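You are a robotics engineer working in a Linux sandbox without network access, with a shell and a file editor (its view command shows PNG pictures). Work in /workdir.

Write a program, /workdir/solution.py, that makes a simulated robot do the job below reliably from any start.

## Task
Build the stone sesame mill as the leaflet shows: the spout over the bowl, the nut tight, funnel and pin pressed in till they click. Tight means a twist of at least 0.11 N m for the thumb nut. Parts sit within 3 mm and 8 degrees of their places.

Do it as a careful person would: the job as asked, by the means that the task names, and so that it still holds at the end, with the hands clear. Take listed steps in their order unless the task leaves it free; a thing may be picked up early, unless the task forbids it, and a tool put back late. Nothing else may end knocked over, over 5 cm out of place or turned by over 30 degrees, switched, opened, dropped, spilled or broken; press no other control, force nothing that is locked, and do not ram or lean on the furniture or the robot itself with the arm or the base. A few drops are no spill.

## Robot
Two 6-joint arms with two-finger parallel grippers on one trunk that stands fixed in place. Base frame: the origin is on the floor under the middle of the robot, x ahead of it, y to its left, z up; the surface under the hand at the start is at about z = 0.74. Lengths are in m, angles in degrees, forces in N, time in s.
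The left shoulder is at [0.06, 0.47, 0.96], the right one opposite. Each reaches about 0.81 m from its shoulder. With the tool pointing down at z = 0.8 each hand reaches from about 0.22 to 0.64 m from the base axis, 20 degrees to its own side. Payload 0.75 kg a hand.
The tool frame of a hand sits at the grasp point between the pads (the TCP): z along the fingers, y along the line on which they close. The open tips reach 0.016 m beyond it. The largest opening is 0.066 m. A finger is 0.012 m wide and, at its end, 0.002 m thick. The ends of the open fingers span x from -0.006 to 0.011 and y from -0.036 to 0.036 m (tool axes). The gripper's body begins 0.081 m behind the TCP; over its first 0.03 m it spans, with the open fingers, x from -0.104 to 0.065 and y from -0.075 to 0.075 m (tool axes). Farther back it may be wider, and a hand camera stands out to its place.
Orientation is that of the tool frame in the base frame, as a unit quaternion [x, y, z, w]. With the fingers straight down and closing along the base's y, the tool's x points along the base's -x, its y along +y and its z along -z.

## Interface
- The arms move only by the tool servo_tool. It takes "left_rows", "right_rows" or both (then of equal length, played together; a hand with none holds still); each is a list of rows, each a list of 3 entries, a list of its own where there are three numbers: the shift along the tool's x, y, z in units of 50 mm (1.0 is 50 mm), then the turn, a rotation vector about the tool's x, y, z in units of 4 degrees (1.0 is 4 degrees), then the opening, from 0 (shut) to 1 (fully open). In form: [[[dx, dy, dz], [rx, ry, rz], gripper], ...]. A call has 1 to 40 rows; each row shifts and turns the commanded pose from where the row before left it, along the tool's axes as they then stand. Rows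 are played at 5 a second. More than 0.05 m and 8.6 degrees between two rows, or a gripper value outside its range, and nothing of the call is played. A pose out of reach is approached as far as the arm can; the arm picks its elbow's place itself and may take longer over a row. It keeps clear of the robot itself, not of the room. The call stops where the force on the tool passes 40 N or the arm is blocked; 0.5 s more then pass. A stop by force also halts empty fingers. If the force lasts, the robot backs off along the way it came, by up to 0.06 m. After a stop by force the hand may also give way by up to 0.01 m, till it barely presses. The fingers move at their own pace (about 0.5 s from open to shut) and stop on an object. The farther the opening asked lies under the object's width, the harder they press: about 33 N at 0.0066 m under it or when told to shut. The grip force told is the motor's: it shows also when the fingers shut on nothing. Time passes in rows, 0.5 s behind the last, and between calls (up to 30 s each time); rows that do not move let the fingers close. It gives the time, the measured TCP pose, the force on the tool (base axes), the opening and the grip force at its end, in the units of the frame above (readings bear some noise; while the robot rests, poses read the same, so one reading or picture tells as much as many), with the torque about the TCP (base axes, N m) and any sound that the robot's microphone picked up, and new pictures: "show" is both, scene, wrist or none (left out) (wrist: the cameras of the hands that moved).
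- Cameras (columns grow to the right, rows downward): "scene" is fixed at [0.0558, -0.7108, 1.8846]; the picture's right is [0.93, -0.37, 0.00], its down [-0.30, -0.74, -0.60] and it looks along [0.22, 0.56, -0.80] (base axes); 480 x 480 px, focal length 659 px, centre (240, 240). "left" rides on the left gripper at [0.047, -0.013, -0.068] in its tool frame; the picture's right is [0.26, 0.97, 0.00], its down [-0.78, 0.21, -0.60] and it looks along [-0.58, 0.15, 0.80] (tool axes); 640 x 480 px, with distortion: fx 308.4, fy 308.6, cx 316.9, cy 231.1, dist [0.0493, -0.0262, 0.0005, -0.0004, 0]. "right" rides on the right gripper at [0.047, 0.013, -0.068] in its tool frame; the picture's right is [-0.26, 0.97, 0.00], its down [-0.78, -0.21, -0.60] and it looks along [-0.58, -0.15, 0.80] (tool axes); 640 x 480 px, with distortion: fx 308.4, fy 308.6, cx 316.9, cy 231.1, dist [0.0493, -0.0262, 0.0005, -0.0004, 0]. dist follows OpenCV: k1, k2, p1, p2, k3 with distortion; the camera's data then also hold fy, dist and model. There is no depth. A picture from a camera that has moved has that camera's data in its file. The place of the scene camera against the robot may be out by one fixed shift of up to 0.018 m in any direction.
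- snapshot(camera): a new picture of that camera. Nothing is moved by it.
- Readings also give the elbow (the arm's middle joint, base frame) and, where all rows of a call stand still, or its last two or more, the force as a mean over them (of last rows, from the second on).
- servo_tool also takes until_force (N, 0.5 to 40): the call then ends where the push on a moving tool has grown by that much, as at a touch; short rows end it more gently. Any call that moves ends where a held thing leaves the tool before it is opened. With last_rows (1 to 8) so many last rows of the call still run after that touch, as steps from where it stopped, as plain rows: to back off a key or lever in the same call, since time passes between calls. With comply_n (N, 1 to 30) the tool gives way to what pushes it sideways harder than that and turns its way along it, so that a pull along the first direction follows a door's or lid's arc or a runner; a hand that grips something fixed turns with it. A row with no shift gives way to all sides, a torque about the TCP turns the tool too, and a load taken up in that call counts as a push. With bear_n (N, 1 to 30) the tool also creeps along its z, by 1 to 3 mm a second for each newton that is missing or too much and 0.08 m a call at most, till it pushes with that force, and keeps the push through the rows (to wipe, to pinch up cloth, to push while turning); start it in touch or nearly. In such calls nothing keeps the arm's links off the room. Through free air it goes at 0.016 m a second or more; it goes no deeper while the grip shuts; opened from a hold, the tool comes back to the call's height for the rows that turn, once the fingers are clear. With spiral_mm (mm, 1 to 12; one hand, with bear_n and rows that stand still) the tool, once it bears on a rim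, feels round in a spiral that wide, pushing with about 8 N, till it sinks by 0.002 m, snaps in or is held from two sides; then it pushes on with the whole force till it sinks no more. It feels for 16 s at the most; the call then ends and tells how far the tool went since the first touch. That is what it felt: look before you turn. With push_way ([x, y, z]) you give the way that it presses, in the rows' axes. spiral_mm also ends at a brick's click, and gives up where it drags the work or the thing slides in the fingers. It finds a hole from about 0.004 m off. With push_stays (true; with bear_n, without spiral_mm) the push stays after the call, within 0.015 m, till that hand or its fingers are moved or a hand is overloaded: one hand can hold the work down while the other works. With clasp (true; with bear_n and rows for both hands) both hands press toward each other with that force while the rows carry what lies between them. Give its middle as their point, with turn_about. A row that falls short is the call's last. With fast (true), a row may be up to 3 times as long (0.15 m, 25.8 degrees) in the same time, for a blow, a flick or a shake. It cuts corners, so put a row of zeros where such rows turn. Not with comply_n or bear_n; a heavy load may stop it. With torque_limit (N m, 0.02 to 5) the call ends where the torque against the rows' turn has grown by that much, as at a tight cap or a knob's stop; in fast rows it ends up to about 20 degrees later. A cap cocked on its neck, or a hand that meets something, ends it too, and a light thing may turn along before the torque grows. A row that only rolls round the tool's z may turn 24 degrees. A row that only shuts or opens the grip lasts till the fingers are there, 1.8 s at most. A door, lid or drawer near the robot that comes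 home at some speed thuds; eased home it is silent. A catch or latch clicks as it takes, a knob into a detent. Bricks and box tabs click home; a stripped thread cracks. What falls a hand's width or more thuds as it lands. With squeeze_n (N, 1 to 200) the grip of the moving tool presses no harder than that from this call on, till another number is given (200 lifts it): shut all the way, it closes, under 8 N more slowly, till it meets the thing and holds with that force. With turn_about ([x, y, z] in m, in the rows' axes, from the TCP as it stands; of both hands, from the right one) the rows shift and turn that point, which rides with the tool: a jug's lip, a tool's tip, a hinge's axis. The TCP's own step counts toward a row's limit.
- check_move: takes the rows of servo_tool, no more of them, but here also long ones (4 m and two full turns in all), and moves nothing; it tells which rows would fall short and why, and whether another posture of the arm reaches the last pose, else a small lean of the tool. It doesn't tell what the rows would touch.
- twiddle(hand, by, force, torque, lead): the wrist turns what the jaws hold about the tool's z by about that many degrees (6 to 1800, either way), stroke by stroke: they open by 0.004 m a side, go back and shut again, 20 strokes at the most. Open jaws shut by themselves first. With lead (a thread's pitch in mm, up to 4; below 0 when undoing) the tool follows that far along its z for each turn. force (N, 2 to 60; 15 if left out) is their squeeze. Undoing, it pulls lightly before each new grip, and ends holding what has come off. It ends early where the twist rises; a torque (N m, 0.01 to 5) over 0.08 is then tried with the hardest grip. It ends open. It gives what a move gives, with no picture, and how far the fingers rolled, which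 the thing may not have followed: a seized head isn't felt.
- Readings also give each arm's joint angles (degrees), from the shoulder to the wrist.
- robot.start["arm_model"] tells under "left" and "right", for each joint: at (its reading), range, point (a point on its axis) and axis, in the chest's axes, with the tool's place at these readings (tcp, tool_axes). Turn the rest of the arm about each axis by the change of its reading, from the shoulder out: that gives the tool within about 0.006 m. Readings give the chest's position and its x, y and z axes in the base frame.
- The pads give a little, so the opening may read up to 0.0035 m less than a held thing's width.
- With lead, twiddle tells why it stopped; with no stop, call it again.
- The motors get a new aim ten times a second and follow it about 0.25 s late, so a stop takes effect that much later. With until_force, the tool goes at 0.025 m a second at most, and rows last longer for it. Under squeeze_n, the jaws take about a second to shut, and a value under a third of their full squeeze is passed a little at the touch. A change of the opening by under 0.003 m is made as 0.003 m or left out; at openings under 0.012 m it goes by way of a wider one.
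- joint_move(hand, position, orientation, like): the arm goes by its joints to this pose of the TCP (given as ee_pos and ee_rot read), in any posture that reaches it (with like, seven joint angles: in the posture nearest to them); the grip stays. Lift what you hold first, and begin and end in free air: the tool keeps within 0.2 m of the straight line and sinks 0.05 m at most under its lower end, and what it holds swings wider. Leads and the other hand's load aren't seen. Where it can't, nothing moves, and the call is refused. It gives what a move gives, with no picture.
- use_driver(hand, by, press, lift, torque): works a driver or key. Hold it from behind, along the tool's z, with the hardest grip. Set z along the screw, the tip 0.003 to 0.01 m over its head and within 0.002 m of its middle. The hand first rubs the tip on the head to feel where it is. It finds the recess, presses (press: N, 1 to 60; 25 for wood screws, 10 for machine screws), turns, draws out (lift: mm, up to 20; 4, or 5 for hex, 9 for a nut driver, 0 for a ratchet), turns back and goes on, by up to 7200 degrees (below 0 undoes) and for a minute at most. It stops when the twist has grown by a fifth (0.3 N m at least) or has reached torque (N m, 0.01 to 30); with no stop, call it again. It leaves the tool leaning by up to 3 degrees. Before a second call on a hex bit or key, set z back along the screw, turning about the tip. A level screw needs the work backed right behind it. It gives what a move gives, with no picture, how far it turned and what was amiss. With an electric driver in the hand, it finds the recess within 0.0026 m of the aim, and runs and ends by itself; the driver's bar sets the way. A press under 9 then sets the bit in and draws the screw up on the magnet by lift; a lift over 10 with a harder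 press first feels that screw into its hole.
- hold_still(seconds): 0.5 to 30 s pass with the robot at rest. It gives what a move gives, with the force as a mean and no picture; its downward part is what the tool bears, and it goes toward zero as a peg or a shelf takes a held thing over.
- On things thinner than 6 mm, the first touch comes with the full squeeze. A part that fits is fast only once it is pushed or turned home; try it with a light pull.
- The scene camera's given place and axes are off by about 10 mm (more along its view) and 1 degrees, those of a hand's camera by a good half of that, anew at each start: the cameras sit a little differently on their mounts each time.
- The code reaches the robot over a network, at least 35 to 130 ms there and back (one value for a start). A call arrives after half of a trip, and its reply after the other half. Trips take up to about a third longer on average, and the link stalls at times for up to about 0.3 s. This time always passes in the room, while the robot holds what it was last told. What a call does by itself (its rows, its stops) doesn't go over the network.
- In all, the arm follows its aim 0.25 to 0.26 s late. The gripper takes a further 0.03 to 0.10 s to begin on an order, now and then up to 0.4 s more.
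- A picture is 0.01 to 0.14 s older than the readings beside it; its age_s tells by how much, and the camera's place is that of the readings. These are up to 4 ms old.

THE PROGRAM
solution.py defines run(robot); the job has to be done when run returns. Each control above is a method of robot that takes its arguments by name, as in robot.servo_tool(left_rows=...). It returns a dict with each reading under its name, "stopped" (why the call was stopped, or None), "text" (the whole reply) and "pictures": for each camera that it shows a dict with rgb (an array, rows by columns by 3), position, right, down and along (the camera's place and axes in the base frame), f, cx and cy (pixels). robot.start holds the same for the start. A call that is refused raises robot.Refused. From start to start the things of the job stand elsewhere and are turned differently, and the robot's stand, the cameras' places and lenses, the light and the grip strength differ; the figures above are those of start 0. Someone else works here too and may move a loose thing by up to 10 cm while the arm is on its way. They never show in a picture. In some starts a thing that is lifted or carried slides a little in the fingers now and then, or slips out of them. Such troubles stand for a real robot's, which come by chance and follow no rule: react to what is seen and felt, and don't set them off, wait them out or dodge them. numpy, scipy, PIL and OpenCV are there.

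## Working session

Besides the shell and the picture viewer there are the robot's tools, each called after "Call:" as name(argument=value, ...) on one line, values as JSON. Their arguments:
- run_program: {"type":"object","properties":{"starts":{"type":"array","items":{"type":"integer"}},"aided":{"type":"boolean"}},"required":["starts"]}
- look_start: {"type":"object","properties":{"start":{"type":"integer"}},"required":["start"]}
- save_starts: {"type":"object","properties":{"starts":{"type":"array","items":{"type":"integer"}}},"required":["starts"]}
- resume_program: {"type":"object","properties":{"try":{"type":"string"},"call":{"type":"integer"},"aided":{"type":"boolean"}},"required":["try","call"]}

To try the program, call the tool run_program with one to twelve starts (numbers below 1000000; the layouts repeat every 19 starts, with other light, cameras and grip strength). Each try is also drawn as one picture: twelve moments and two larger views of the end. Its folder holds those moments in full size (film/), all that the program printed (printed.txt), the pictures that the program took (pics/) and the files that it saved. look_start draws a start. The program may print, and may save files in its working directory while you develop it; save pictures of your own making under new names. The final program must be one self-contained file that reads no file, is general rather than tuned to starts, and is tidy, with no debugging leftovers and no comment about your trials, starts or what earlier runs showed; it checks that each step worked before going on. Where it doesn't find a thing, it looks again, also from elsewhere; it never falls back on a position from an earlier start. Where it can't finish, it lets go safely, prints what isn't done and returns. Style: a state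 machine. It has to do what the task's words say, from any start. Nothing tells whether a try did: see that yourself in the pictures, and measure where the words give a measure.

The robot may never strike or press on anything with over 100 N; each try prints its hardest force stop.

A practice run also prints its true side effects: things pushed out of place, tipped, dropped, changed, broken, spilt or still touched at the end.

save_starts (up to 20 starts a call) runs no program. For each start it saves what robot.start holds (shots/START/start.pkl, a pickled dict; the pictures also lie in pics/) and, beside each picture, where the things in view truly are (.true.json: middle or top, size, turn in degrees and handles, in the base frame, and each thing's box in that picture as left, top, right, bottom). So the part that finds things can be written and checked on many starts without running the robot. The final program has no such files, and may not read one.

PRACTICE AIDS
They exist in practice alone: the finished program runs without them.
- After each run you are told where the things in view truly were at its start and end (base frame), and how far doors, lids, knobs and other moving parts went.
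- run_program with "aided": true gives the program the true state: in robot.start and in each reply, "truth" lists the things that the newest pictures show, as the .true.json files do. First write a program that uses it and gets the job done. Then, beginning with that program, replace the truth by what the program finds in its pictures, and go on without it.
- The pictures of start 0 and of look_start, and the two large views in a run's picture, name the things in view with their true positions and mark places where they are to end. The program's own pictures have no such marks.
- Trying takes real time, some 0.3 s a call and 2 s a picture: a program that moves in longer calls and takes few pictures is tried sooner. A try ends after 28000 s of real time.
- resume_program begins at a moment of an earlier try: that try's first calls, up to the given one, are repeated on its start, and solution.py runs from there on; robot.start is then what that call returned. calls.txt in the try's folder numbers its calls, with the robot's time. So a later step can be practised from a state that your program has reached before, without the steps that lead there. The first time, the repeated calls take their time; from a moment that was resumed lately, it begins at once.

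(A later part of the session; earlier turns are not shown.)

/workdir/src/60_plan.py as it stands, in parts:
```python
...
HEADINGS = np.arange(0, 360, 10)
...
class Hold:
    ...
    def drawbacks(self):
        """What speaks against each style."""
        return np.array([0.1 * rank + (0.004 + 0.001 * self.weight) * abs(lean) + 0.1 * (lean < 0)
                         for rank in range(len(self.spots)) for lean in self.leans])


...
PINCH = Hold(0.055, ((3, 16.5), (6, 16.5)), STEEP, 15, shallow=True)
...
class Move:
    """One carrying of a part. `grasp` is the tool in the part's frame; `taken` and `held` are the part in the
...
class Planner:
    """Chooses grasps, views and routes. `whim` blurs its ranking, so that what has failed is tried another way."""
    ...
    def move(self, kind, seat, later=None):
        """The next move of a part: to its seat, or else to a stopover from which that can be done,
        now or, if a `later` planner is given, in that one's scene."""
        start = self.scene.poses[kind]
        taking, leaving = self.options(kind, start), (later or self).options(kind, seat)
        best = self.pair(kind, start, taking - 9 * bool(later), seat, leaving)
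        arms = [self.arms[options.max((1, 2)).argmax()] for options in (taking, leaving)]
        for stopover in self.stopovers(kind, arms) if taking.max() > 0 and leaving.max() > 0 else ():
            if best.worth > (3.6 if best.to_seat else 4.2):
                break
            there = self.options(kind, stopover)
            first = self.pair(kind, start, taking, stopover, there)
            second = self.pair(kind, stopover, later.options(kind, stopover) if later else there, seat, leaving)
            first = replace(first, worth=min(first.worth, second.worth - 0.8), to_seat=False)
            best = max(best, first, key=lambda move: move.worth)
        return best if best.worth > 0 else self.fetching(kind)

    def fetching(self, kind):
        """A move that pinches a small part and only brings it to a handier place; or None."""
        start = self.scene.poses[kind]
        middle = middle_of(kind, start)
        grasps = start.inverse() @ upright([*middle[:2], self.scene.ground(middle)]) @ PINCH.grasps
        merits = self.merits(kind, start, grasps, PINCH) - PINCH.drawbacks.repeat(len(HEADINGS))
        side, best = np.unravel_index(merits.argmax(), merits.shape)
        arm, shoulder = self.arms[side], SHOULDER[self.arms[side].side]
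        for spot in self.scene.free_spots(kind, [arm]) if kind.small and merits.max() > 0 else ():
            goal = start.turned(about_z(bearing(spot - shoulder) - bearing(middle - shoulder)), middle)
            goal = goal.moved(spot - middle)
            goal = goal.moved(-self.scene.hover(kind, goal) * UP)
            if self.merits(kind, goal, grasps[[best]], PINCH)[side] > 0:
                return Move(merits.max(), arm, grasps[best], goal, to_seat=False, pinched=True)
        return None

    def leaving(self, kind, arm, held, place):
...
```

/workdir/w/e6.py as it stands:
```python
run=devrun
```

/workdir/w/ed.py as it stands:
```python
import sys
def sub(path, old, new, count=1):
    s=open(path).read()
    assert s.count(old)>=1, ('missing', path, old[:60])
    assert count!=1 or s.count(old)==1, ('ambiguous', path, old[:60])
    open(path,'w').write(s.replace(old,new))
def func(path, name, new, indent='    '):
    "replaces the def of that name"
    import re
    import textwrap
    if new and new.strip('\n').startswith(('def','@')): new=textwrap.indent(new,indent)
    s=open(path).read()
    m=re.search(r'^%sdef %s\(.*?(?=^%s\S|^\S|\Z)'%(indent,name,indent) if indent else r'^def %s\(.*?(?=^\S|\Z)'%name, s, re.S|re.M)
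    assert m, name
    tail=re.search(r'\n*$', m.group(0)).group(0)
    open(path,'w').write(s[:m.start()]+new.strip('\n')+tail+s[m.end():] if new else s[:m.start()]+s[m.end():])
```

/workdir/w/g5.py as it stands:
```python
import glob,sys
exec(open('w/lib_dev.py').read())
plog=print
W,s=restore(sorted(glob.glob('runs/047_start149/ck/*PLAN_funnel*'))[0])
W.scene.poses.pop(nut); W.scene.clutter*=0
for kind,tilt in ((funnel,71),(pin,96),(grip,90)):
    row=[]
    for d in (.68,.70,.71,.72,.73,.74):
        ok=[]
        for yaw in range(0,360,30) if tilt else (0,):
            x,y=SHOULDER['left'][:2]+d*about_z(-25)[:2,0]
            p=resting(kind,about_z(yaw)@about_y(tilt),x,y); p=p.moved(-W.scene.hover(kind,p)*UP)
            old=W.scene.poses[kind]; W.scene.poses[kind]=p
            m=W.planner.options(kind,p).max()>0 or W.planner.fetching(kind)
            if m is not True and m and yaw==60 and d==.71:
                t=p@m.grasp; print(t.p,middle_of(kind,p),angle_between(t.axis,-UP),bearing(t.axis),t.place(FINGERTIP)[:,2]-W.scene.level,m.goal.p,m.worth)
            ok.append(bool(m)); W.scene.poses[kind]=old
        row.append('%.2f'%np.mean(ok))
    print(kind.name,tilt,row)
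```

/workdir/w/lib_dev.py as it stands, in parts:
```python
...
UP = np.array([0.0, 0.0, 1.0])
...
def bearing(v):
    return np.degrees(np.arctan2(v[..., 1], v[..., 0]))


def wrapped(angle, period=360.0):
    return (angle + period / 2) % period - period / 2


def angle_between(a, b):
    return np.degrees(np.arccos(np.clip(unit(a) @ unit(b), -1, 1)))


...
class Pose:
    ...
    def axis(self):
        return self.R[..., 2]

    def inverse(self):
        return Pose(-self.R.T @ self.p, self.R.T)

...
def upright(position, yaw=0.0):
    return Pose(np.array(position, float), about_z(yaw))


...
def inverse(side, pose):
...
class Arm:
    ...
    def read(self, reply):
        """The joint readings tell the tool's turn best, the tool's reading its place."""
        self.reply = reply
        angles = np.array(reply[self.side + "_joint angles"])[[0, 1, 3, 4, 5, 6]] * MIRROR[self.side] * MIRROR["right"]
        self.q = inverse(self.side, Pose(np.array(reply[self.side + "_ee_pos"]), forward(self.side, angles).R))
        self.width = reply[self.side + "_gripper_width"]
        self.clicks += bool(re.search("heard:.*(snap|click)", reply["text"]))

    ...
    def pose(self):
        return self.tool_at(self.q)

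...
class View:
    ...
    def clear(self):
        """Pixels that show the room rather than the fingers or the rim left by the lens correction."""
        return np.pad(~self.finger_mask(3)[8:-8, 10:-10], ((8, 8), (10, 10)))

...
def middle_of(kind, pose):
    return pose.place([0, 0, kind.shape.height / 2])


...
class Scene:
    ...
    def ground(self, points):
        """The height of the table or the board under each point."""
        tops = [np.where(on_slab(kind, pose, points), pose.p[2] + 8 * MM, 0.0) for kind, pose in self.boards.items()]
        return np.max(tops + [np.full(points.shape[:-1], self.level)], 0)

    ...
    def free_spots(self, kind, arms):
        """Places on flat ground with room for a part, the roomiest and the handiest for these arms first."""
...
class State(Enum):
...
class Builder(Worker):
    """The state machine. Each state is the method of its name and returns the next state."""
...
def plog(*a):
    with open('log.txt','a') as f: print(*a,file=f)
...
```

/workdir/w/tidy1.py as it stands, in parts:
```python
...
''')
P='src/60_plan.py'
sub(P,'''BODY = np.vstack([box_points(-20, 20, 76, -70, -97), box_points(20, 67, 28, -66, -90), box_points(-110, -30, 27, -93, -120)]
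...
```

```bash
cd /workdir; python - <<'E'
exec(open('w/ed.py').read())
func('src/60_plan.py','fetching','''
def fetching(self, kind):
    """A move that pinches a small part and only brings it to a handier place; or None."""
    start, moves = self.scene.poses[kind], []
    middle = middle_of(kind, start)
    lying = upright([*middle[:2], self.scene.ground(middle)]).inverse() @ start
    grasps = lying.inverse() @ PINCH.grasps
    taking = self.merits(kind, start, grasps, PINCH) - PINCH.drawbacks.repeat(len(HEADINGS))
    side, best = np.unravel_index(taking.argmax(), taking.shape)
    for spot in self.scene.free_spots(kind, [self.arms[side]]) if kind.small and taking.max() > 0 else ():
        for heading in HEADINGS[::3]:
            goal = upright([*spot[:2], self.scene.ground(spot)], heading) @ lying
            worth = self.merits(kind, goal, grasps[[best]], PINCH)[side, 0]
            moves += [Move(worth, self.arms[side], grasps[best], goal, to_seat=False, pinched=True)] * (worth > 0)
    return max(moves, key=lambda move: move.worth, default=None)
''')
sub('src/60_plan.py','[Move(worth, self.arms[side], grasps[best], goal, to_seat=False, pinched=True)] * (worth > 0)','[Move(worth, self.arms[side], grasps[best], goal, to_seat=False, pinched=True)] if worth > 0 else []')
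E
cat src/*.py w/dev.py > w/lib_dev.py; python w/g5.py
cat > w/e11.py <<'E'
# experiment: pinch the funnel / pin again and again with a large lean, at awkward yaws
def _choose(W):
    W.trial=getattr(W,'trial',0)+1
    if W.trial>12: return None
    W.kind,W.move=(funnel if W.trial<=9 else pin),None
    W.troubles.clear(); W.detours.clear()
    return State.LOCATE
Builder.choose=_choose
_merits=Planner.merits
def merits(P,kind,pose,grasps,hold):
    m=_merits(P,kind,pose,grasps,hold)
    if hold is PINCH and m.shape[1]>1:
        t=pose@grasps; lean=np.degrees(np.arccos(-t.axis[:,2]))
        skew=np.abs(wrapped(bearing(t.axis)-bearing(pose.axis),180))
        want=P.random.choice([40,55,70,90])
        m=np.where((lean>37)&(lean<52)&(m>0),m-0.02*np.abs(skew-want)+1,np.where(m>0,.5,m))
    return m
Planner.merits=merits
def move(P,kind,seat,later=None):
    m=P.fetching(kind)
    if m: t=P.scene.poses[kind]@m.grasp; plog('   PINCH lean %.0f skew %.0f'%(angle_between(t.axis,-UP),wrapped(bearing(t.axis)-bearing(P.scene.poses[kind].axis),360)),'goal',middle_of(kind,m.goal).round(3),'yaw %.0f'%bearing(m.goal.R[:,0]))
    return m
Planner.move=move
E
: > w/resume.txt; bash w/mk.sh src/*.py w/dev.py w/e6.py w/e11.py
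```

```text
[0.6981 0.1719 0.7636] [0.7035 0.1699 0.7521] 45.0 -19.999999999999993 [0.0141 0.006 ] [0.2961 0.1223 0.745 ] 3.0
funnel 71 ['1.00', '1.00', '1.00', '1.00', '1.00', '0.17']
[0.6981 0.1719 0.7636] [0.7035 0.1699 0.7473] 45.0 -19.999999999999993 [0.0141 0.006 ] [0.2899 0.1259 0.7502] 3.0
handle pin 96 ['1.00', '1.00', '1.00', '1.00', '1.00', '0.00']
[0.6981 0.1719 0.7636] [0.7035 0.1699 0.7508] 45.0 -19.999999999999996 [0.0141 0.006 ] [0.2941 0.1235 0.7508] 3.0
wooden grip 90 ['1.00', '1.00', '1.00', '1.00', '1.00', '0.08']
```

Call:
run_program(starts=[149,0,6], aided=true)

```text
start 149: the program ran to its end; ended at 1106 s after 528 calls; force stops 0; side effects: mill funnel on the floor; picture: runs/048_start149/film.png
truly, at the start (base frame, m): mill base middle [0.456, 0.057, 0.826], turned -91.0 degrees; sesame bowl middle [0.385, -0.414, 0.757], turned -145.0 degrees; catch pan middle [0.399, 0.395, 0.756], turned -94.0 degrees; furrowed millstone middle [0.571, 0.496, 0.766], turned -54.0 degrees; runner stone middle [0.54, 0.299, 0.769], turned -14.0 degrees; brass collar middle [0.56, -0.348, 0.751], turned 174.0 degrees; wooden grip middle [0.485, -0.297, 0.771], turned -90.0 degrees; thumb nut middle [0.612, -0.04, 0.748], turned -116.0 degrees; copper funnel middle [0.625, 0.031, 0.752], turned -107.0 degrees; handle pin middle [0.42, -0.27, 0.756], turned 117.0 degrees; millstone board middle [0.45, 0.38, 0.744], turned -94.0 degrees; mill fittings board middle [0.455, -0.215, 0.751], turned -90.0 degrees
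truly, at the end (base frame, m): mill base middle [0.456, 0.057, 0.826], turned -91.0 degrees; sesame bowl middle [0.385, -0.414, 0.757], turned -145.0 degrees; catch pan middle [0.399, 0.395, 0.756], turned -94.0 degrees; furrowed millstone middle [0.571, 0.496, 0.766], turned -54.0 degrees; runner stone middle [0.54, 0.299, 0.769], turned -14.0 degrees; brass collar middle [0.56, -0.348, 0.751], turned 174.0 degrees; wooden grip middle [0.485, -0.297, 0.771], turned -90.0 degrees; thumb nut middle [0.612, -0.04, 0.748], turned -116.0 degrees; handle pin middle [0.421, -0.174, 0.756], turned -159.0 degrees; mill fittings board middle [0.455, -0.215, 0.751], turned -90.0 degrees; millstone board middle [0.45, 0.38, 0.744], turned -94.0 degrees; sesame mill leaflet middle [0.765, 0.018, 0.873], turned -90.0 degrees
Trouble in step PICK (funnel): the left arm was stopped: stopped in row 5 (left hand): the held thing left the tool; the commanded pose is now the measured one
solution.py:2502: RuntimeWarning: invalid value encountered in arccos
  t=pose@grasps; lean=np.degrees(np.arccos(-t.axis[:,2]))
Trouble in step PICK (funnel): the left arm was stopped: stopped in row 3 (left hand): the held thing left the tool; the commanded pose is now the measured one
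Trouble in step RECOVER (funnel): the funnel can't be put down
Trouble in step CARRY (funnel): the left arm was stopped: stopped in row 11 (left hand): the held thing left the tool; the commanded pose is now the measured one
Trouble in step LOCATE (funnel): the funnel isn't found
Trouble in step LOCATE (funnel): the funnel isn't found
Trouble in step LOCATE (funnel): the funnel isn't found
Trouble in step LOCATE (funnel): the funnel isn't found
Trouble in step PICK (handle pin): the right arm was stopped: stopped in row 5 (right hand): the held thing left the tool; the commanded pose is now the measured one
Trouble in step PICK (handle pin): the handle pin isn't where it was

start 0: the program ran to its end; ended at 721 s after 339 calls; force stops 0; side effects: none; picture: runs/048_start0/film.png
truly, at the start (base frame, m): mill base middle [0.434, 0.054, 0.826], turned 173.0 degrees; sesame bowl middle [0.37, -0.089, 0.765], turned 14.0 degrees; catch pan middle [0.354, 0.315, 0.756], turned -83.0 degrees; furrowed millstone middle [0.513, 0.457, 0.765], turned -128.0 degrees; runner stone middle [0.54, 0.243, 0.769], turned 79.0 degrees; brass collar middle [0.296, -0.296, 0.754], turned 95.0 degrees; wooden grip middle [0.439, -0.284, 0.771], turned -93.0 degrees; thumb nut middle [0.466, -0.376, 0.748], turned 66.0 degrees; copper funnel middle [0.613, -0.073, 0.752], turned -142.0 degrees; handle pin middle [0.461, -0.153, 0.756], turned 61.0 degrees; mill fittings board middle [0.414, -0.2, 0.751], turned -93.0 degrees; millstone board middle [0.436, 0.315, 0.744], turned -89.0 degrees; sesame mill leaflet middle [0.75, 0.043, 0.873], turned -91.0 degrees
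truly, at the end (base frame, m): mill base middle [0.434, 0.054, 0.826], turned 173.0 degrees; sesame bowl middle [0.37, -0.089, 0.765], turned 14.0 degrees; catch pan middle [0.354, 0.315, 0.756], turned -83.0 degrees; furrowed millstone middle [0.513, 0.457, 0.765], turned -128.0 degrees; runner stone middle [0.54, 0.243, 0.769], turned 79.0 degrees; brass collar middle [0.296, -0.295, 0.754], turned 95.0 degrees; wooden grip middle [0.44, -0.283, 0.771], turned -93.0 degrees; thumb nut middle [0.466, -0.376, 0.748], turned 66.0 degrees; copper funnel middle [0.366, -0.318, 0.76], turned -168.0 degrees; handle pin middle [0.459, -0.152, 0.756], turned 131.0 degrees; millstone board middle [0.436, 0.315, 0.744], turned -89.0 degrees; mill fittings board middle [0.414, -0.2, 0.751], turned -93.0 degrees
solution.py:2502: RuntimeWarning: invalid value encountered in arccos
  t=pose@grasps; lean=np.degrees(np.arccos(-t.axis[:,2]))
Trouble in step LOWER (funnel): the right arm was stopped: stopped in row 6 (right hand): the held thing left the tool; the commanded pose is now the measured one
Trouble in step RECOVER (funnel): the funnel can't be put down
Trouble in step RECOVER (funnel): the funnel can't be put down
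Trouble in step RECOVER (funnel): the funnel can't be put down
Trouble in step RECOVER (funnel): the funnel can't be put down
Trouble in step RECOVER (funnel): the funnel can't be put down
Trouble in step RECOVER (funnel): the funnel can't be put down
Trouble in step RECOVER (funnel): the funnel can't be put down
Trouble in step RECOVER (funnel): the funnel can't be put down
Trouble in step RECOVER (funnel): the funnel can't be put down
Trouble in step RECOVER (funnel): the funnel can't be put down
Trouble in step RECOVER (funnel): the funnel can't be put down
Not done: bowl, catch pan, furrowed stone, runner stone, brass collar, thumb nut, funnel, handle pin, wooden grip.

start 6: the program ran to its end; ended at 764 s after 372 calls; force stops 0; side effects: none; picture: runs/048_start6/film.png
truly, at the start (base frame, m): mill base middle [0.505, -0.018, 0.826], turned -14.0 degrees; sesame bowl middle [0.504, -0.425, 0.757], turned -180.0 degrees; catch pan middle [0.43, 0.387, 0.756], turned 174.0 degrees; furrowed millstone middle [0.629, 0.439, 0.763], turned -84.0 degrees; runner stone middle [0.61, 0.264, 0.769], turned 88.0 degrees; brass collar middle [0.387, -0.438, 0.746], turned 104.0 degrees; wooden grip middle [0.472, -0.349, 0.771], turned 24.0 degrees; thumb nut middle [0.348, -0.305, 0.748], turned 76.0 degrees; copper funnel middle [0.613, -0.193, 0.76], turned 105.0 degrees; handle pin middle [0.465, -0.262, 0.756], turned 50.0 degrees; mill fittings board middle [0.505, -0.265, 0.751], turned -90.0 degrees; millstone board middle [0.513, 0.286, 0.744], turned -91.0 degrees
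truly, at the end (base frame, m): mill base middle [0.505, -0.018, 0.826], turned -14.0 degrees; sesame bowl middle [0.504, -0.425, 0.757], turned -180.0 degrees; catch pan middle [0.43, 0.387, 0.756], turned 174.0 degrees; furrowed millstone middle [0.629, 0.439, 0.763], turned -84.0 degrees; runner stone middle [0.61, 0.264, 0.769], turned 88.0 degrees; brass collar middle [0.387, -0.438, 0.746], turned 104.0 degrees; wooden grip middle [0.472, -0.349, 0.771], turned 24.0 degrees; thumb nut middle [0.348, -0.305, 0.748], turned 76.0 degrees; copper funnel middle [0.431, -0.205, 0.76], turned -171.0 degrees; handle pin middle [0.462, -0.259, 0.756], turned 127.0 degrees; mill fittings board middle [0.505, -0.265, 0.751], turned -90.0 degrees; millstone board middle [0.513, 0.286, 0.744], turned -91.0 degrees; blue tea bowl middle [0.473, -0.688, 0.763], turned -90.0 degrees
Trouble in step PICK (funnel): the right arm was stopped: stopped in row 4 (right hand): the held thing left the tool; the commanded pose is now the measured one
Trouble in step PICK (funnel): the right arm was stopped: stopped in row 3 (right hand): the held thing left the tool; the commanded pose is now the measured one
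Trouble in step RECOVER (funnel): the funnel can't be put down
solution.py:2502: RuntimeWarning: invalid value encountered in arccos
  t=pose@grasps; lean=np.degrees(np.arccos(-t.axis[:,2]))
Trouble in step PICK (funnel): the right arm was stopped: stopped in row 3 (right hand): the held thing left the tool; the commanded pose is now the measured one
Trouble in step PICK (handle pin): the handle pin isn't where it was
Trouble in step PICK (handle pin): the handle pin isn't where it was
Trouble in step PICK (handle pin): the handle pin isn't where it was
```

```bash
cd /workdir; for s in 149 0 6; do echo == $s; grep -E "inspect|PINCH|shut lag|TROUBLE|^RELEASE|  call" runs/048_start$s/log.txt | sed -E 's/lag.*w /w /' | cut -c1-170; done
```

```text
== 149
   inspect funnel left sup 0.30 moved [ 0.4  0.5 -0.4] tilt 71 yaw 162.6  hover -0.3 [0.627  0.0313 0.7517] [0.625, 0.031, 0.752] -107.0
   inspect funnel left sup 0.12 moved [ 7.1 -7.1 -8.9] tilt 71 yaw -0.9  hover 1.4 [0.596  0.037  0.7536] [0.625, 0.031, 0.752] -107.0
   inspect funnel left sup 0.34 moved [-0.1  0.7 -0.4] tilt 71 yaw 162.5  hover -0.2 [0.6267 0.0314 0.7519] [0.625, 0.031, 0.752] -107.0
   PINCH lean 50 skew 138 goal [0.314 0.184 0.752] yaw -78
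      shut w 29.1 n 117
RELEASE funnel n 122 t 267
   inspect funnel left sup 0.07 moved [ 6.7 -5.   2.1] tilt 71 yaw 157.1  hover 1.9 [0.3207 0.179  0.754 ] [0.299, 0.188, 0.752] -46.0
   inspect funnel left sup 0.45 moved [-0.1  0.1  0.6] tilt 71 yaw -149.4  hover -0.0 [0.3011 0.1871 0.7521] [0.299, 0.188, 0.752] -46.0
   PINCH lean 40 skew -140 goal [0.314 0.114 0.752] yaw -150
      shut w 29.0 n 155
   call 156 servo_tool ['stopped in row 5 (left hand): the held thing left the tool; the commanded pose is now the measured one']
TROUBLE the left arm was stopped: stopped in row 5 (left hand): the held thing left the tool; the commanded pose is now the measured one
   inspect funnel left sup 0.48 moved [-14.8   5.   -0.2] tilt 71 yaw -118.9  hover -0.4 [0.2894 0.1901 0.7518] [0.287, 0.191, 0.752] 19.0
   PINCH lean 40 skew -71 goal [0.314 0.114 0.752] yaw -89
      shut w 47.3 n 172
RELEASE funnel n 179 t 375
   inspect funnel left sup 0.47 moved [ 5.  -7.3 -2.8] tilt 71 yaw -81.7  hover -0.1 [0.319  0.1067 0.7519] [0.317, 0.108, 0.752] 64.0
   PINCH lean 40 skew -77 goal [0.314 0.114 0.752] yaw -73
      shut w 46.6 n 194
   call 195 servo_tool ['stopped in row 3 (left hand): the held thing left the tool; the commanded pose is now the measured one']
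TROUBLE the left arm was stopped: stopped in row 3 (left hand): the held thing left the tool; the commanded pose is now the measured one
TROUBLE the funnel can't be put down
   inspect funnel left sup 0.07 moved [18.4 -1.6  0. ] tilt 71 yaw -148.5  hover -0.1 [0.3361 0.1089 0.7521] [0.332, 0.104, 0.752] 67.0
   inspect funnel left sup 0.45 moved [-0.1  0.   0. ] tilt 71 yaw 25.0  hover -0.2 [0.3338 0.103  0.752 ] [0.332, 0.104, 0.752] 67.0
   PINCH lean 40 skew -105 goal [0.314 0.114 0.752] yaw 175
      shut w 22.0 n 224
   call 227 servo_tool ['heard: thud', 'stopped in row 11 (left hand): the held thing left the tool; the commanded pose is now the measured one']
TROUBLE the left arm was stopped: stopped in row 11 (left hand): the held thing left the tool; the commanded pose is now the measured one
   inspect funnel left sup 0.02 moved [-13.2   4.3  -1.1] tilt 71 yaw -27.1  hover 0.7 [0.288  0.107  0.7529] [0.226, 0.254, 0.012] 2.0
TROUBLE the funnel isn't found
TROUBLE the funnel isn't found
TROUBLE the funnel isn't found
TROUBLE the funnel isn't found
   inspect handle pin right sup 0.60 moved [-1.4 -1.8 -2.2] tilt 96 yaw -63.4  hover -0.1 [ 0.4221 -0.2707  0.7558] [0.42, -0.27, 0.756] 117.0
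   PINCH lean 40 skew -117 goal [ 0.402 -0.19   0.756] yaw -63
      shut w 9.0 n 418
RELEASE handle pin n 422 t 768
   inspect handle pin right sup 0.28 moved [-2.8  0.8  0.8] tilt 96 yaw 0.4  hover 1.2 [ 0.3992 -0.1892  0.7571] [0.409, -0.184, 0.756] 89.0
   inspect handle pin right sup 0.51 moved [ 0.4  3.2 -1.8] tilt 97 yaw 0.5  hover -1.4 [ 0.4118 -0.1845  0.7548] [0.409, -0.184, 0.756] 89.0
   PINCH lean 40 skew -70 goal [ 0.402 -0.19   0.755] yaw 0
      shut w 16.5 n 449
   call 450 servo_tool ['stopped in row 5 (right hand): the held thing left the tool; the commanded pose is now the measured one']
TROUBLE the right arm was stopped: stopped in row 5 (right hand): the held thing left the tool; the commanded pose is now the measured one
   inspect handle pin right sup 0.19 moved [9.5 4.9 1.4] tilt 98 yaw 119.6  hover 1.1 [ 0.4177 -0.1805  0.7578] [0.421, -0.174, 0.756] -159.0
   inspect handle pin right sup 0.26 moved [-1.7  2.8  5.4] tilt 96 yaw -68.5  hover 0.7 [ 0.4274 -0.1733  0.7567] [0.421, -0.174, 0.756] -159.0
   inspect handle pin right sup 0.18 moved [-2.5  6.4 -9.2] tilt 96 yaw -6.4  hover 2.8 [ 0.4438 -0.0581  0.7501] [0.421, -0.174, 0.756] -159.0
   inspect handle pin right sup 0.17 moved [ -5.9  -1.7 -10.1] tilt 95 yaw -94.0  hover -3.6 [ 0.3855 -0.0622  0.7466] [0.421, -0.174, 0.756] -159.0
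   inspect handle pin right sup 0.17 moved [-1.8  4.1 -3.6] tilt 87 yaw 7.0  hover -0.7 [ 0.5009 -0.0579  0.7486] [0.421, -0.174, 0.756] -159.0
   inspect handle pin right sup 0.44 moved [-1.1 -1.6 -0.4] tilt 97 yaw -71.9  hover -5.8 [ 0.4261 -0.1755  0.7504] [0.421, -0.174, 0.756] -159.0
   PINCH lean 45 skew -98 goal [ 0.402 -0.19   0.75 ] yaw -72
TROUBLE the handle pin isn't where it was
== 0
   inspect funnel right sup 0.55 moved [-0.4 -0.6  0. ] tilt 71 yaw 127.5  hover -0.6 [ 0.614  -0.0778  0.7523] [0.613, -0.073, 0.752] -142.0
   PINCH lean 40 skew -88 goal [ 0.356 -0.194  0.759] yaw -172
      shut w 47.0 n 72
RELEASE funnel n 77 t 174
   inspect funnel right sup 0.33 moved [-1.8 -0.9  0.6] tilt 70 yaw -169.9  hover 0.1 [ 0.3542 -0.1949  0.7595] [0.355, -0.192, 0.76] -79.0
   inspect funnel right sup 0.33 moved [-0.4 -0.4  0.4] tilt 70 yaw -170.4  hover 0.2 [ 0.3543 -0.1953  0.7595] [0.355, -0.192, 0.76] -79.0
   inspect funnel right sup 0.31 moved [-0.  -0.1  0.3] tilt 71 yaw -169.7  hover -0.3 [ 0.3546 -0.195   0.7591] [0.355, -0.192, 0.76] -79.0
   PINCH lean 40 skew -30 goal [ 0.356 -0.194  0.759] yaw -170
      shut w 27.4 n 146
RELEASE funnel n 150 t 308
   inspect funnel right sup 0.39 moved [-0.2  2.4 -0.1] tilt 71 yaw 169.1  hover -0.0 [ 0.3558 -0.1916  0.7594] [0.356, -0.189, 0.76] -99.0
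   PINCH lean 40 skew -70 goal [ 0.368 -0.264  0.759] yaw 50
      shut w 47.3 n 165
RELEASE funnel n 170 t 355
   inspect funnel right sup 0.08 moved [-3.   4.7 -4.8] tilt 64 yaw 0.0  hover -5.9 [ 0.365  -0.2593  0.7546] [0.358, -0.275, 0.76] 173.0
   inspect funnel right sup 0.48 moved [-0.3 -0.2 -0.4] tilt 71 yaw 83.4  hover -0.3 [ 0.3572 -0.2777  0.7591] [0.358, -0.275, 0.76] 173.0
   PINCH lean 40 skew -93 goal [ 0.368 -0.264  0.759] yaw 83
      shut w 47.3 n 197
RELEASE funnel n 201 t 412
   inspect funnel right sup 0.12 moved [-5.5 14.  -1. ] tilt 70 yaw -4.4  hover -0.9 [ 0.3625 -0.25    0.7584] [0.364, -0.277, 0.76] 170.0
   inspect funnel right sup 0.43 moved [-0.1 -0.  -0.2] tilt 71 yaw 80.4  hover -0.2 [ 0.363  -0.28    0.7592] [0.364, -0.277, 0.76] 170.0
   PINCH lean 40 skew -110 goal [ 0.368 -0.264  0.759] yaw 80
      shut w 47.6 n 228
RELEASE funnel n 232 t 460
   inspect funnel right sup 0.13 moved [ 1.3 10.8 -2.6] tilt 71 yaw -143.2  hover -2.8 [ 0.3693 -0.2532  0.7567] [0.359, -0.268, 0.76] 165.0
   inspect funnel right sup 0.40 moved [-0.3  0.1 -0.3] tilt 71 yaw 87.5  hover -0.5 [ 0.3574 -0.2712  0.759 ] [0.359, -0.268, 0.76] 165.0
   PINCH lean 40 skew -108 goal [ 0.356 -0.194  0.759] yaw 88
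      shut w 47.6 n 259
RELEASE funnel n 263 t 508
   inspect funnel right sup 0.42 moved [-6.2 -6.5  0.4] tilt 71 yaw 92.6  hover -0.0 [ 0.3498 -0.2005  0.7594] [0.35, -0.198, 0.76] 170.0
   PINCH lean 40 skew 87 goal [ 0.368 -0.264  0.759] yaw -117
      shut w 47.0 n 278
RELEASE funnel n 283 t 548
   inspect funnel right sup 0.41 moved [-0.3 -0.7  0.2] tilt 71 yaw -117.0  hover 0.0 [ 0.3677 -0.2647  0.7596] [0.369, -0.262, 0.76] -40.0
   PINCH lean 40 skew 37 goal [ 0.368 -0.264  0.76 ] yaw -57
      shut w 24.9 n 298
RELEASE funnel n 302 t 579
   inspect funnel right sup 0.59 moved [ 3.7 -4.2 -0.3] tilt 71 yaw -24.4  hover -0.3 [ 0.3717 -0.2682  0.7592] [0.373, -0.265, 0.76] 52.0
   PINCH lean 40 skew 95 goal [ 0.368 -0.264  0.759] yaw -115
      shut w 46.8 n 317
   call 322 servo_tool ['stopped in row 6 (right hand): the held thing left the tool; the commanded pose is now the measured one']
TROUBLE the right arm was stopped: stopped in row 6 (right hand): the held thing left the tool; the commanded pose is now the measured one
TROUBLE the funnel can't be put down
TROUBLE the funnel can't be put down
TROUBLE the funnel can't be put down
TROUBLE the funnel can't be put down
TROUBLE the funnel can't be put down
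TROUBLE the funnel can't be put down
TROUBLE the funnel can't be put down
TROUBLE the funnel can't be put down
TROUBLE the funnel can't be put down
TROUBLE the funnel can't be put down
TROUBLE the funnel can't be put down
   call 334 servo_tool ["stopped in row 32 (right hand): the force on the tool changed by as much as was asked; the commanded pose now lies on the row's line, as far alon
== 6
   inspect funnel right sup 0.46 moved [-1.1  0.   1.1] tilt 71 yaw 14.8  hover 0.1 [ 0.6147 -0.192   0.7639] [0.613, -0.193, 0.76] 105.0
   PINCH lean 40 skew 65 goal [ 0.432 -0.202  0.764] yaw 15
      shut w 39.6 n 66
RELEASE funnel n 70 t 170
   inspect funnel right sup 0.55 moved [-6.5 -0.8 -0.6] tilt 71 yaw 24.7  hover -0.6 [ 0.4255 -0.2028  0.7633] [0.423, -0.203, 0.76] 114.0
   PINCH lean 40 skew -45 goal [ 0.432 -0.202  0.763] yaw 25
      shut w 10.5 n 88
RELEASE funnel n 92 t 210
   inspect funnel right sup 0.11 moved [22.6 15.3  0.6] tilt 98 yaw 82.1  hover -6.8 [ 0.4546 -0.1867  0.764 ] [0.447, -0.211, 0.76] 77.0
   inspect funnel right sup 0.63 moved [0.1 0.2 0.2] tilt 71 yaw -25.9  hover -0.7 [ 0.4498 -0.2107  0.7631] [0.447, -0.211, 0.76] 77.0
   PINCH lean 40 skew 106 goal [ 0.432 -0.202  0.763] yaw -26
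      shut w 47.5 n 119
RELEASE funnel n 123 t 264
   inspect funnel right sup 0.10 moved [ 6.8 -6.9  7.9] tilt 65 yaw 41.3  hover 6.4 [ 0.4388 -0.2089  0.771 ] [0.405, -0.205, 0.76] 68.0
   inspect funnel right sup 0.50 moved [-0.1  0.2  0.2] tilt 71 yaw -69.6  hover -0.8 [ 0.407  -0.2054  0.763 ] [0.405, -0.205, 0.76] 68.0
   PINCH lean 45 skew 80 goal [ 0.432 -0.202  0.763] yaw -10
      shut w 39.3 n 150
   call 151 servo_tool ['stopped in row 4 (right hand): the held thing left the tool; the commanded pose is now the measured one']
TROUBLE the right arm was stopped: stopped in row 4 (right hand): the held thing left the tool; the commanded pose is now the measured one
   inspect funnel right sup 0.11 moved [-5.5 -8.6  1.8] tilt 71 yaw 33.0  hover 1.7 [ 0.3996 -0.2105  0.7656] [0.402, -0.208, 0.76] 83.0
   inspect funnel right sup 0.44 moved [-0.1 -0.1  0.7] tilt 71 yaw 173.0  hover -0.5 [ 0.4043 -0.2087  0.7633] [0.402, -0.208, 0.76] 83.0
   PINCH lean 40 skew -73 goal [ 0.432 -0.202  0.763] yaw 173
      shut w 46.8 n 179
   call 180 servo_tool ['stopped in row 3 (right hand): the held thing left the tool; the commanded pose is now the measured one']
TROUBLE the right arm was stopped: stopped in row 3 (right hand): the held thing left the tool; the commanded pose is now the measured one
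TROUBLE the funnel can't be put down
   inspect funnel right sup 0.10 moved [ 4.8 -1.6  2.1] tilt 78 yaw 146.6  hover 0.1 [ 0.411  -0.2126  0.7657] [0.393, -0.226, 0.76] 26.0
   inspect funnel right sup 0.51 moved [-0.3  0.1  0.8] tilt 71 yaw -78.3  hover -0.7 [ 0.3955 -0.2265  0.7632] [0.393, -0.226, 0.76] 26.0
   PINCH lean 40 skew -113 goal [ 0.432 -0.202  0.763] yaw 43
      shut w 39.6 n 209
RELEASE funnel n 214 t 442
   inspect funnel right sup 0.61 moved [-4.3 -5.1 -0.2] tilt 71 yaw 52.2  hover -0.9 [ 0.4277 -0.2071  0.763 ] [0.425, -0.207, 0.76] 155.0
   PINCH lean 40 skew -72 goal [ 0.432 -0.202  0.763] yaw 52
      shut w 47.6 n 229
RELEASE funnel n 233 t 469
   inspect funnel right sup 0.14 moved [-0.2 -7.3  0.3] tilt 70 yaw 74.3  hover -0.3 [ 0.4318 -0.2093  0.7632] [0.419, -0.207, 0.76] -174.0
   inspect funnel right sup 0.61 moved [ 0.  -0.2  0.3] tilt 71 yaw 83.6  hover -0.9 [ 0.421 -0.207  0.763] [0.419, -0.207, 0.76] -174.0
   PINCH lean 40 skew -93 goal [ 0.432 -0.202  0.763] yaw 83
   call 260 servo_tool ['stopped in row 3 (right hand): the held thing left the tool; the commanded pose is now the measured one']
TROUBLE the right arm was stopped: stopped in row 3 (right hand): the held thing left the tool; the commanded pose is now the measured one
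   inspect funnel right sup 0.61 moved [ 5.2  5.9 -0.2] tilt 71 yaw 81.0  hover -1.2 [ 0.4261 -0.2012  0.7628] [0.424, -0.201, 0.76] -176.0
   PINCH lean 40 skew -121 goal [ 0.432 -0.202  0.763] yaw 81
      shut w 39.8 n 275
RELEASE funnel n 279 t 539
   inspect handle pin right sup 0.33 moved [-2.3  4.5 -2.3] tilt 95 yaw -139.0  hover -6.0 [ 0.4669 -0.259   0.7533] [0.462, -0.259, 0.756] 127.0
   inspect handle pin right sup 0.15 moved [-0.6  1.6  8.5] tilt 66 yaw -164.6  hover -4.9 [ 0.5166 -0.3992  0.7571] [0.462, -0.259, 0.756] 127.0
   inspect handle pin right sup 0.29 moved [-3.2  1.5  6.5] tilt 90 yaw 100.7  hover -0.5 [ 0.456  -0.2665  0.7599] [0.462, -0.259, 0.756] 127.0
   inspect handle pin right sup 0.08 moved [ -5.2  -1.7 -10.8] tilt 95 yaw -177.7  hover 0.3 [ 0.3125 -0.2523  0.7514] [0.462, -0.259, 0.756] 127.0
   inspect handle pin right sup 0.15 moved [-3.3  1.4  2.6] tilt 79 yaw -0.1  hover -2.4 [ 0.386  -0.3809  0.7606] [0.462, -0.259, 0.756] 127.0
   inspect handle pin right sup 0.36 moved [ -1.8   5.5 -20.3] tilt 96 yaw -131.1  hover -1.9 [ 0.4543 -0.2715  0.7572] [0.462, -0.259, 0.756] 127.0
   PINCH lean 40 skew -149 goal [ 0.598 -0.492  0.749] yaw 19
TROUBLE the handle pin isn't where it was
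   inspect handle pin right sup 0.35 moved [ 0.3 -0.1 -0.5] tilt 96 yaw -131.4  hover -2.4 [ 0.4547 -0.2715  0.7567] [0.462, -0.259, 0.756] 127.0
   PINCH lean 40 skew -88 goal [ 0.598 -0.492  0.749] yaw -42
TROUBLE the handle pin isn't where it was
   inspect handle pin right sup 0.35 moved [ 0.1 -0.1 -0. ] tilt 95 yaw -131.0  hover -2.5 [ 0.4547 -0.2717  0.7566] [0.462, -0.259, 0.756] 127.0
   PINCH lean 40 skew -88 goal [ 0.598 -0.492  0.749] yaw -42
TROUBLE the handle pin isn't where it was
```

```bash
cd /workdir; grep -n "find \|handle pin" runs/048_start6/log.txt | cut -c1-230 | head -40; cat src/45_fit.py; ls w/*.py | tr '\n' ' '; cat w/f1.py
```

```text
9:   find fittings board [([0.506, -0.266, 0.744], 1.06, 0.45, 0.468), ([0.513, 0.281, 0.743], 0.509, 0.17, 0.123)] None
10:   find millstone board [([0.513, 0.285, 0.743], 0.614, 0.35, 0.274)] None
11:   find catch pan [([0.444, 0.385, 0.759], 0.817, 0.5, 0.452)] [0.43, 0.387, 0.756]
12:   find runner stone [([0.611, 0.264, 0.772], 0.287, 0.54, 0.288), ([0.631, 0.439, 0.769], 0.279, 0.27, 0.143), ([0.611, 0.463, 0.767], 0.168, 0.11, 0.045)] [0.61, 0.264, 0.769]
13:   find furrowed stone [([0.629, 0.439, 0.768], 0.287, 0.44, 0.237)] [0.629, 0.439, 0.763]
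14:   find bowl [([0.507, -0.425, 0.76], 0.428, 0.7, 0.46)] [0.504, -0.425, 0.757]
15:   find funnel [([0.616, -0.192, 0.763], 0.173, 0.42, 0.174)] [0.613, -0.193, 0.76]
16:   find wooden grip [([0.475, -0.349, 0.774], 0.355, 0.63, 0.375), ([0.784, -0.591, 0.757], 0.155, 0.38, 0.151)] [0.472, -0.349, 0.771]
17:   find brass collar [([0.39, -0.439, 0.748], 0.835, 0.55, 0.5)] [0.387, -0.438, 0.746]
18:   find thumb nut [([0.35, -0.306, 0.751], 1.112, 0.8, 0.847)] [0.348, -0.305, 0.748]
19:   find handle pin [([0.469, -0.263, 0.756], 0.222, 0.46, 0.216), ([0.293, -0.122, 0.77], 0.135, 0.24, 0.087), ([0.419, 0.078, 0.767], 0.169, 0.17, 0.068), ([0.373, 0.368, 0.754], 0.16, 0.16, 0.064)] [0.465, -0.262, 0.756]
211:LOCATE handle pin n 282 t 542
212:   inspect handle pin right sup 0.33 moved [-2.3  4.5 -2.3] tilt 95 yaw -139.0  hover -6.0 [ 0.4669 -0.259   0.7533] [0.462, -0.259, 0.756] 127.0
213:   seek handle pin [([0.517, -0.401, 0.749], 0.202, 0.2, 0.088), ([0.459, -0.268, 0.753], 0.238, 0.17, 0.084), ([0.318, -0.251, 0.762], 0.105, 0.21, 0.068), ([0.389, -0.382, 0.758], 0.102, 0.19, 0.06)]
214:   inspect handle pin right sup 0.15 moved [-0.6  1.6  8.5] tilt 66 yaw -164.6  hover -4.9 [ 0.5166 -0.3992  0.7571] [0.462, -0.259, 0.756] 127.0
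215:   inspect handle pin right sup 0.29 moved [-3.2  1.5  6.5] tilt 90 yaw 100.7  hover -0.5 [ 0.456  -0.2665  0.7599] [0.462, -0.259, 0.756] 127.0
216:   inspect handle pin right sup 0.08 moved [ -5.2  -1.7 -10.8] tilt 95 yaw -177.7  hover 0.3 [ 0.3125 -0.2523  0.7514] [0.462, -0.259, 0.756] 127.0
217:   inspect handle pin right sup 0.15 moved [-3.3  1.4  2.6] tilt 79 yaw -0.1  hover -2.4 [ 0.386  -0.3809  0.7606] [0.462, -0.259, 0.756] 127.0
218:   seek handle pin [([0.456, -0.277, 0.778], 0.222, 0.2, 0.095), ([0.564, 0.418, 0.751], 0.174, 0.21, 0.087), ([0.293, -0.131, 0.752], 0.138, 0.22, 0.082), ([0.427, 0.082, 0.758], 0.206, 0.16, 0.075)]
219:   inspect handle pin right sup 0.36 moved [ -1.8   5.5 -20.3] tilt 96 yaw -131.1  hover -1.9 [ 0.4543 -0.2715  0.7572] [0.462, -0.259, 0.756] 127.0
220:PLAN handle pin n 352 t 666
223:PICK handle pin n 352 t 668
225:   refit handle pin sup 0.14 n 79 moved [ 0.8  1.2 -0.3] [ 0.1 -0.1 -0.4]
226:TROUBLE the handle pin isn't where it was
227:RECOVER handle pin n 356 t 676
228:CHOOSE handle pin n 356 t 677
229:LOCATE handle pin n 356 t 677
230:   inspect handle pin right sup 0.35 moved [ 0.3 -0.1 -0.5] tilt 96 yaw -131.4  hover -2.4 [ 0.4547 -0.2715  0.7567] [0.462, -0.259, 0.756] 127.0
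231:PLAN handle pin n 360 t 684
234:PICK handle pin n 360 t 686
236:   refit handle pin sup 0.19 n 94 moved [ 1.3 -0.6  0.8] [ 0.1 -0.1 -0.5]
237:TROUBLE the handle pin isn't where it was
238:RECOVER handle pin n 364 t 693
239:CHOOSE handle pin n 364 t 693
240:LOCATE handle pin n 364 t 693
241:   inspect handle pin right sup 0.35 moved [ 0.1 -0.1 -0. ] tilt 95 yaw -131.0  hover -2.5 [ 0.4547 -0.2717  0.7566] [0.462, -0.259, 0.756] 127.0
242:PLAN handle pin n 368 t 700
245:PICK handle pin n 368 t 702
247:   refit handle pin sup 0.20 n 95 moved [ 1.4 -0.7  0.8] [ 0.1 -0.1 -0.1]
248:TROUBLE the handle pin isn't where it was
# ---------------------------------------------------------------- fitting a shape to pictures

OPPONENTS = np.array([[0.12, 0.21, 0.06], [0.6, -0.6, 0.0], [0.25, 0.25, -0.5]]).T


@dataclass
class Fit:
    pose: Pose
    support: float
    count: int

    @property
    def evidence(self):
        """The support, marked down where few pieces of edge bear it."""
        return self.support * min(self.count / 33, 1)


def freedom(shift, lift, tilt, spin, axis=UP):
    """Columns of likely shifts (mm) and turns (degrees): across and along an axis, and about it."""
    frame = swing(UP, axis)
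    return block_diag(frame * np.array([shift, shift, lift]) * MM, frame * np.radians([tilt, tilt, spin]))


def nudged(pose, pivot, change):
    return pose.turned(turn(np.degrees(change[3:])), pivot).moved(change[:3])


def edge_strips(shape, pose, view, camera, reach, others=(), only_wires=False):
    """For each visible piece of edge: the contrast across it at offsets of up to `reach` pixels,
    and how far it moves, in pixels, as the shape shifts and turns about its middle."""
    middle = pose.place([0, 0, shape.height / 2])
    scale = np.linalg.norm(camera.p - middle) / view.K[0, 0]
    spacing = max(6 * scale, shape.radius / 20, shape.wire_length / 100)
    points, tangents, wired = shape.edges(pose.local(camera.p), spacing)
    points, tangents = pose.place(points), tangents @ pose.R.T
    local = camera.local(points)
    pixels = view.pixels(local)
    along = (view.pixels(camera.local(points + 0.2 * scale * tangents)) - pixels) / 0.2
    keep = view.shows(pixels) & (local[:, 2] > 0.02) & (np.linalg.norm(along, axis=1) > 0.3)
    keep &= wired | (not only_wires)
    for other, place in others:
        keep[keep] = ~other.hides(place.local(points[keep]), place.local(camera.p))
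    if not keep.any():
        return np.zeros((0, 2 * reach + 1)), np.zeros((0, 6))
    points, local, pixels, along = points[keep], local[keep], pixels[keep], unit(along[keep])
    across = np.c_[-along[:, 1], along[:, 0]]
    line = pixels[:, None] + np.arange(-reach - 1, reach + 2)[:, None] * across[:, None]
    strip = sample(view.rgb, line[:, :, None] + np.array([-2.4, -1.2, 0, 1.2, 2.4])[:, None] * along[:, None, None])
    strip = strip.mean(2) @ OPPONENTS
    contrast = np.linalg.norm(strip[:, 2:] - strip[:, :-2], axis=2) * view.shows(line[:, 1:-1])
    gain = across * view.K.diagonal()[:2] / local[:, 2:]
    by_shift = np.c_[gain, -(gain * local[:, :2]).sum(1) / local[:, 2]] @ camera.R.T
    return contrast, np.c_[by_shift, np.cross(points - middle, by_shift)]


def gather_strips(shape, pose, sights, reach, others=(), only_wires=False):
    strips = [edge_strips(shape, pose, view, camera, reach, others, only_wires) for view, camera in sights]
    contrasts, slopes = zip((np.zeros((0, 2 * reach + 1)), np.zeros((0, 6))), *strips)
    return np.vstack(contrasts), np.vstack(slopes)


def edge_likeness(contrast):
    """Near 1 on the ridge of a clear edge, near 0 on plain or evenly grainy ground."""
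    usual = np.median(contrast, axis=1, keepdims=True)
    ridge = contrast / (ndimage.maximum_filter1d(contrast, 5, axis=1) + 1e-6)
    return ridge ** 2 * contrast ** 2 / (contrast ** 2 + (2.5 + 1.5 * usual) ** 2)


def search_step(likeness, slopes, random):
    """The change, in units of the allowed spread, that brings most of the pieces onto edges."""
    reach, rows = likeness.shape[1] // 2, np.arange(len(likeness))
    tries = random.normal(size=(500, slopes.shape[1])) * random.uniform(0.2, 1.3, (500, 1))
    tries[0] = 0
    for blur in (2.0, 1.5, 1.2, 0.9, 0.7, 0.5):
        table = np.pad(ndimage.gaussian_filter1d(likeness, blur, axis=1, mode="constant"), ((0, 0), (1, 1)))
        table /= np.percentile(table.max(1), 80) + 1e-6
        columns = np.clip(tries @ slopes.T + reach + 1.5, 0, 2 * reach + 2).astype(int)
        merit = table[rows, columns].mean(1) - 0.006 * (tries ** 2).sum(1)
        best = tries[np.argsort(-merit)[:24]]
        jitter = np.linalg.cholesky(np.linalg.inv(slopes.T @ slopes / len(slopes) / (0.5 * blur) ** 2
                                                  + 6 * np.eye(slopes.shape[1])))
        tries = np.vstack([best, np.repeat(best, 8, 0) + random.normal(size=(192, len(jitter))) @ jitter.T])
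    return best[0]


def nearest_ridge(contrast, reach):
    """Offset of the strongest edge within `reach` pixels of each piece, and how clear it is."""
    centre, rows = contrast.shape[1] // 2, np.arange(len(contrast))
    offsets = np.arange(-reach, reach + 1)
    peak = centre + offsets[(contrast[:, centre + offsets] * np.exp(-0.5 * (offsets / reach) ** 2)).argmax(1)]
    before, at, after = (contrast[rows, peak + k] for k in (-1, 0, 1))
    offset = peak - centre + np.clip(0.5 * (after - before) / np.maximum(2 * at - before - after, 1e-6), -0.5, 0.5)
    return offset, edge_likeness(contrast)[rows, peak] * (at >= np.maximum(before, after))


def gleam(pose, sights):
    """How clearly the pin stands out along its length from the ground on both sides; its edges mirror that ground."""
    marks = []
    for view, camera in sights:
        seen = camera.inverse() @ pose
        axis = seen.place(np.r_[2:10:3, 20:54:4][:, None] * UP * MM)
        across = unit(np.cross(seen.axis, axis))[:, None] * np.array([-9, -7.5, -2, 0, 2, 7.5, 9])[:, None] * MM
        pixels = view.pixels(axis[:, None] + across)
        tones = log_tones(sample(view.rgb, pixels))[view.shows(pixels).all(1)] * [6, 6, 1]
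        left, right = (tones[:, 2:5].mean(1) - side.mean(1) for side in (tones[:, :2], tones[:, 5:]))
        marks += list(np.sqrt(np.clip((left * right).sum(1), 0, 1)))
    return np.percentile(marks or [0], 35)


def fit_shape(shape, guess, sights, spread, others=(), searches=2):
    """Moves a shape from a guess, by about `spread`, till its edges lie on those in the pictures.

    `sights` pairs each view with its camera's pose in the frame of the guess.
    """
    random = np.random.default_rng(0)
    pose, gone = guess, np.zeros(spread.shape[1])
    for stage in range(searches + (2 if searches == 1 else 3)):
        contrast, slopes = gather_strips(shape, pose, sights, 16 if stage < searches else 6, others)
        if len(contrast) < 8:
            return Fit(guess, 0.0, 0)
        slopes = slopes @ spread
        if stage < searches:
            some = random.permutation(len(slopes))[:400]
            step = 0.5 ** stage * search_step(edge_likeness(contrast[some]), 0.5 ** stage * slopes[some], random)
        else:
            offset, clear = nearest_ridge(contrast, 2)
            step = np.zeros_like(gone)
            for _ in range(5):
                weight = clear / (1 + ((offset - slopes @ step) / 0.7) ** 2) * min(1.0, 40 / len(clear)) / 0.5 ** 2
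                normal = slopes.T @ (weight[:, None] * slopes) + np.eye(len(gone))
                step = np.linalg.solve(normal, slopes.T @ (weight * offset) - gone)
        gone = gone + step
        pose = nudged(pose, pose.place([0, 0, shape.height / 2]), spread @ step)
    support = np.mean(clear * np.exp(-0.5 * ((offset - slopes @ step) / 0.8) ** 2))
    return Fit(pose, support + (0.25 * gleam(pose, sights) if shape is PIN else 0), len(clear))


def best_spin(shape, pose, sights, period, others=()):
    """Turns a shape about its axis, by half a period at most, to where its wires lie best on edges."""
    def merit(angle):
        contrast, _ = gather_strips(shape, pose.spun(angle), sights, 6, others, only_wires=True)
        return np.minimum(contrast[:, 5:8].max(1), 25).sum() / (len(contrast) + 5)

    return pose.spun(max(np.arange(-period / 2, period / 2, 3.0), key=merit))


def in_room(views):
    return [(view, view.camera) for view in views]


w/L.py w/an.py w/an2.py w/an3.py w/ba.py w/cal007.py w/design.py w/det.py w/dev.py w/e.py w/e0.py w/e1.py w/e10.py w/e11.py w/e2.py w/e3.py w/e4.py w/e5.py w/e6.py w/e7.py w/e8.py w/e9.py w/ed.py w/ed1.py w/ed2.py w/ed3.py w/ed4.py w/ed5.py w/ed6.py w/f1.py w/f2.py w/final.py w/final_v1.py w/final_v2.py w/fl2.py w/fleck.py w/g1.py w/g2.py w/g3.py w/g4.py w/g5.py w/g6.py w/gt.py w/kv.py w/lib0.py w/lib_dev.py w/lib_old.py w/mont.py w/p40.py w/p41.py w/p60.py w/p61.py w/p62.py w/p63.py w/pin1.py w/pin2.py w/pin3.py w/pl.py w/pm.py w/s1.py w/s2.py w/s3.py w/s4.py w/s5.py w/s6.py w/s7.py w/t.py w/t1.py w/t10.py w/t11.py w/t12.py w/t13.py w/t14.py w/t15.py w/t16.py w/t17.py w/t18.py w/t19.py w/t2.py w/t20.py w/t21.py w/t22.py w/t23.py w/t24.py w/t25.py w/t26.py w/t27.py w/t28.py w/t29.py w/t3.py w/t30.py w/t31.py w/t32.py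 w/t33.py w/t34.py w/t35.py w/t36.py w/t37.py w/t38.py w/t39.py w/t4.py w/t5.py w/t6.py w/t7.py w/t8.py w/t9.py w/tidy1.py w/tidy2.py w/v1.py import sys,glob,re,os
sys.path.insert(0,'w')
exec(open('w/lib_dev.py').read())
def plog(*a): pass
for d in sorted(glob.glob('runs/%s_start*'%sys.argv[1])):
    ck=glob.glob(d+'/ck/*FINISH*')
    if not ck or not os.path.exists(d+'/v.pkl'): continue
    W,_=restore(ck[0])
    arms,V,D=loadviews(d+'/v.pkl')
    k=[e for e in D['keep'] if e[0]=='wooden grip']
    if not k: continue
    views=[V[i] for i in k[-1][2]]
    L=[l for l in open(d+'/log.txt') if 'TRUTH base' in l]
    m=re.search(r'runner stone \[.*?\] yaw (\S+)',L[-1]); g=re.search(r'grip \[(.*?)\] yaw \S+ tilt (\d+)',L[-1])
    poses=W.scene.poses
    own=W.turned_by(runner)
    r=W.refit(runner,views,freedom(1.5,1.5,.2,.5))
    W.shift_mill(runner,r.pose)
    seat=W.seat(funnel)
    fit=max((W.refit(funnel,views,freedom(1.5,3,1.5,3),2,seat.turned(about_z(a),poses[runner].p)) for a in (-7,0,7)),key=lambda f:f.support)
    ang=bearing(middle_of(funnel,fit.pose)-poses[runner].p)-bearing(seat.p-poses[runner].p)
    print(d[5:],'truth',m and m[1],'grip tilt',g and g[2],'own %.1f'%own,'funnel %.1f'%(W.turned_by(runner)+wrapped(ang)),'sup %.2f n %d; runner sup %.2f'%(fit.support,fit.count,r.support), 'tilt %.1f'%angle_between(fit.pose.axis,UP))
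```

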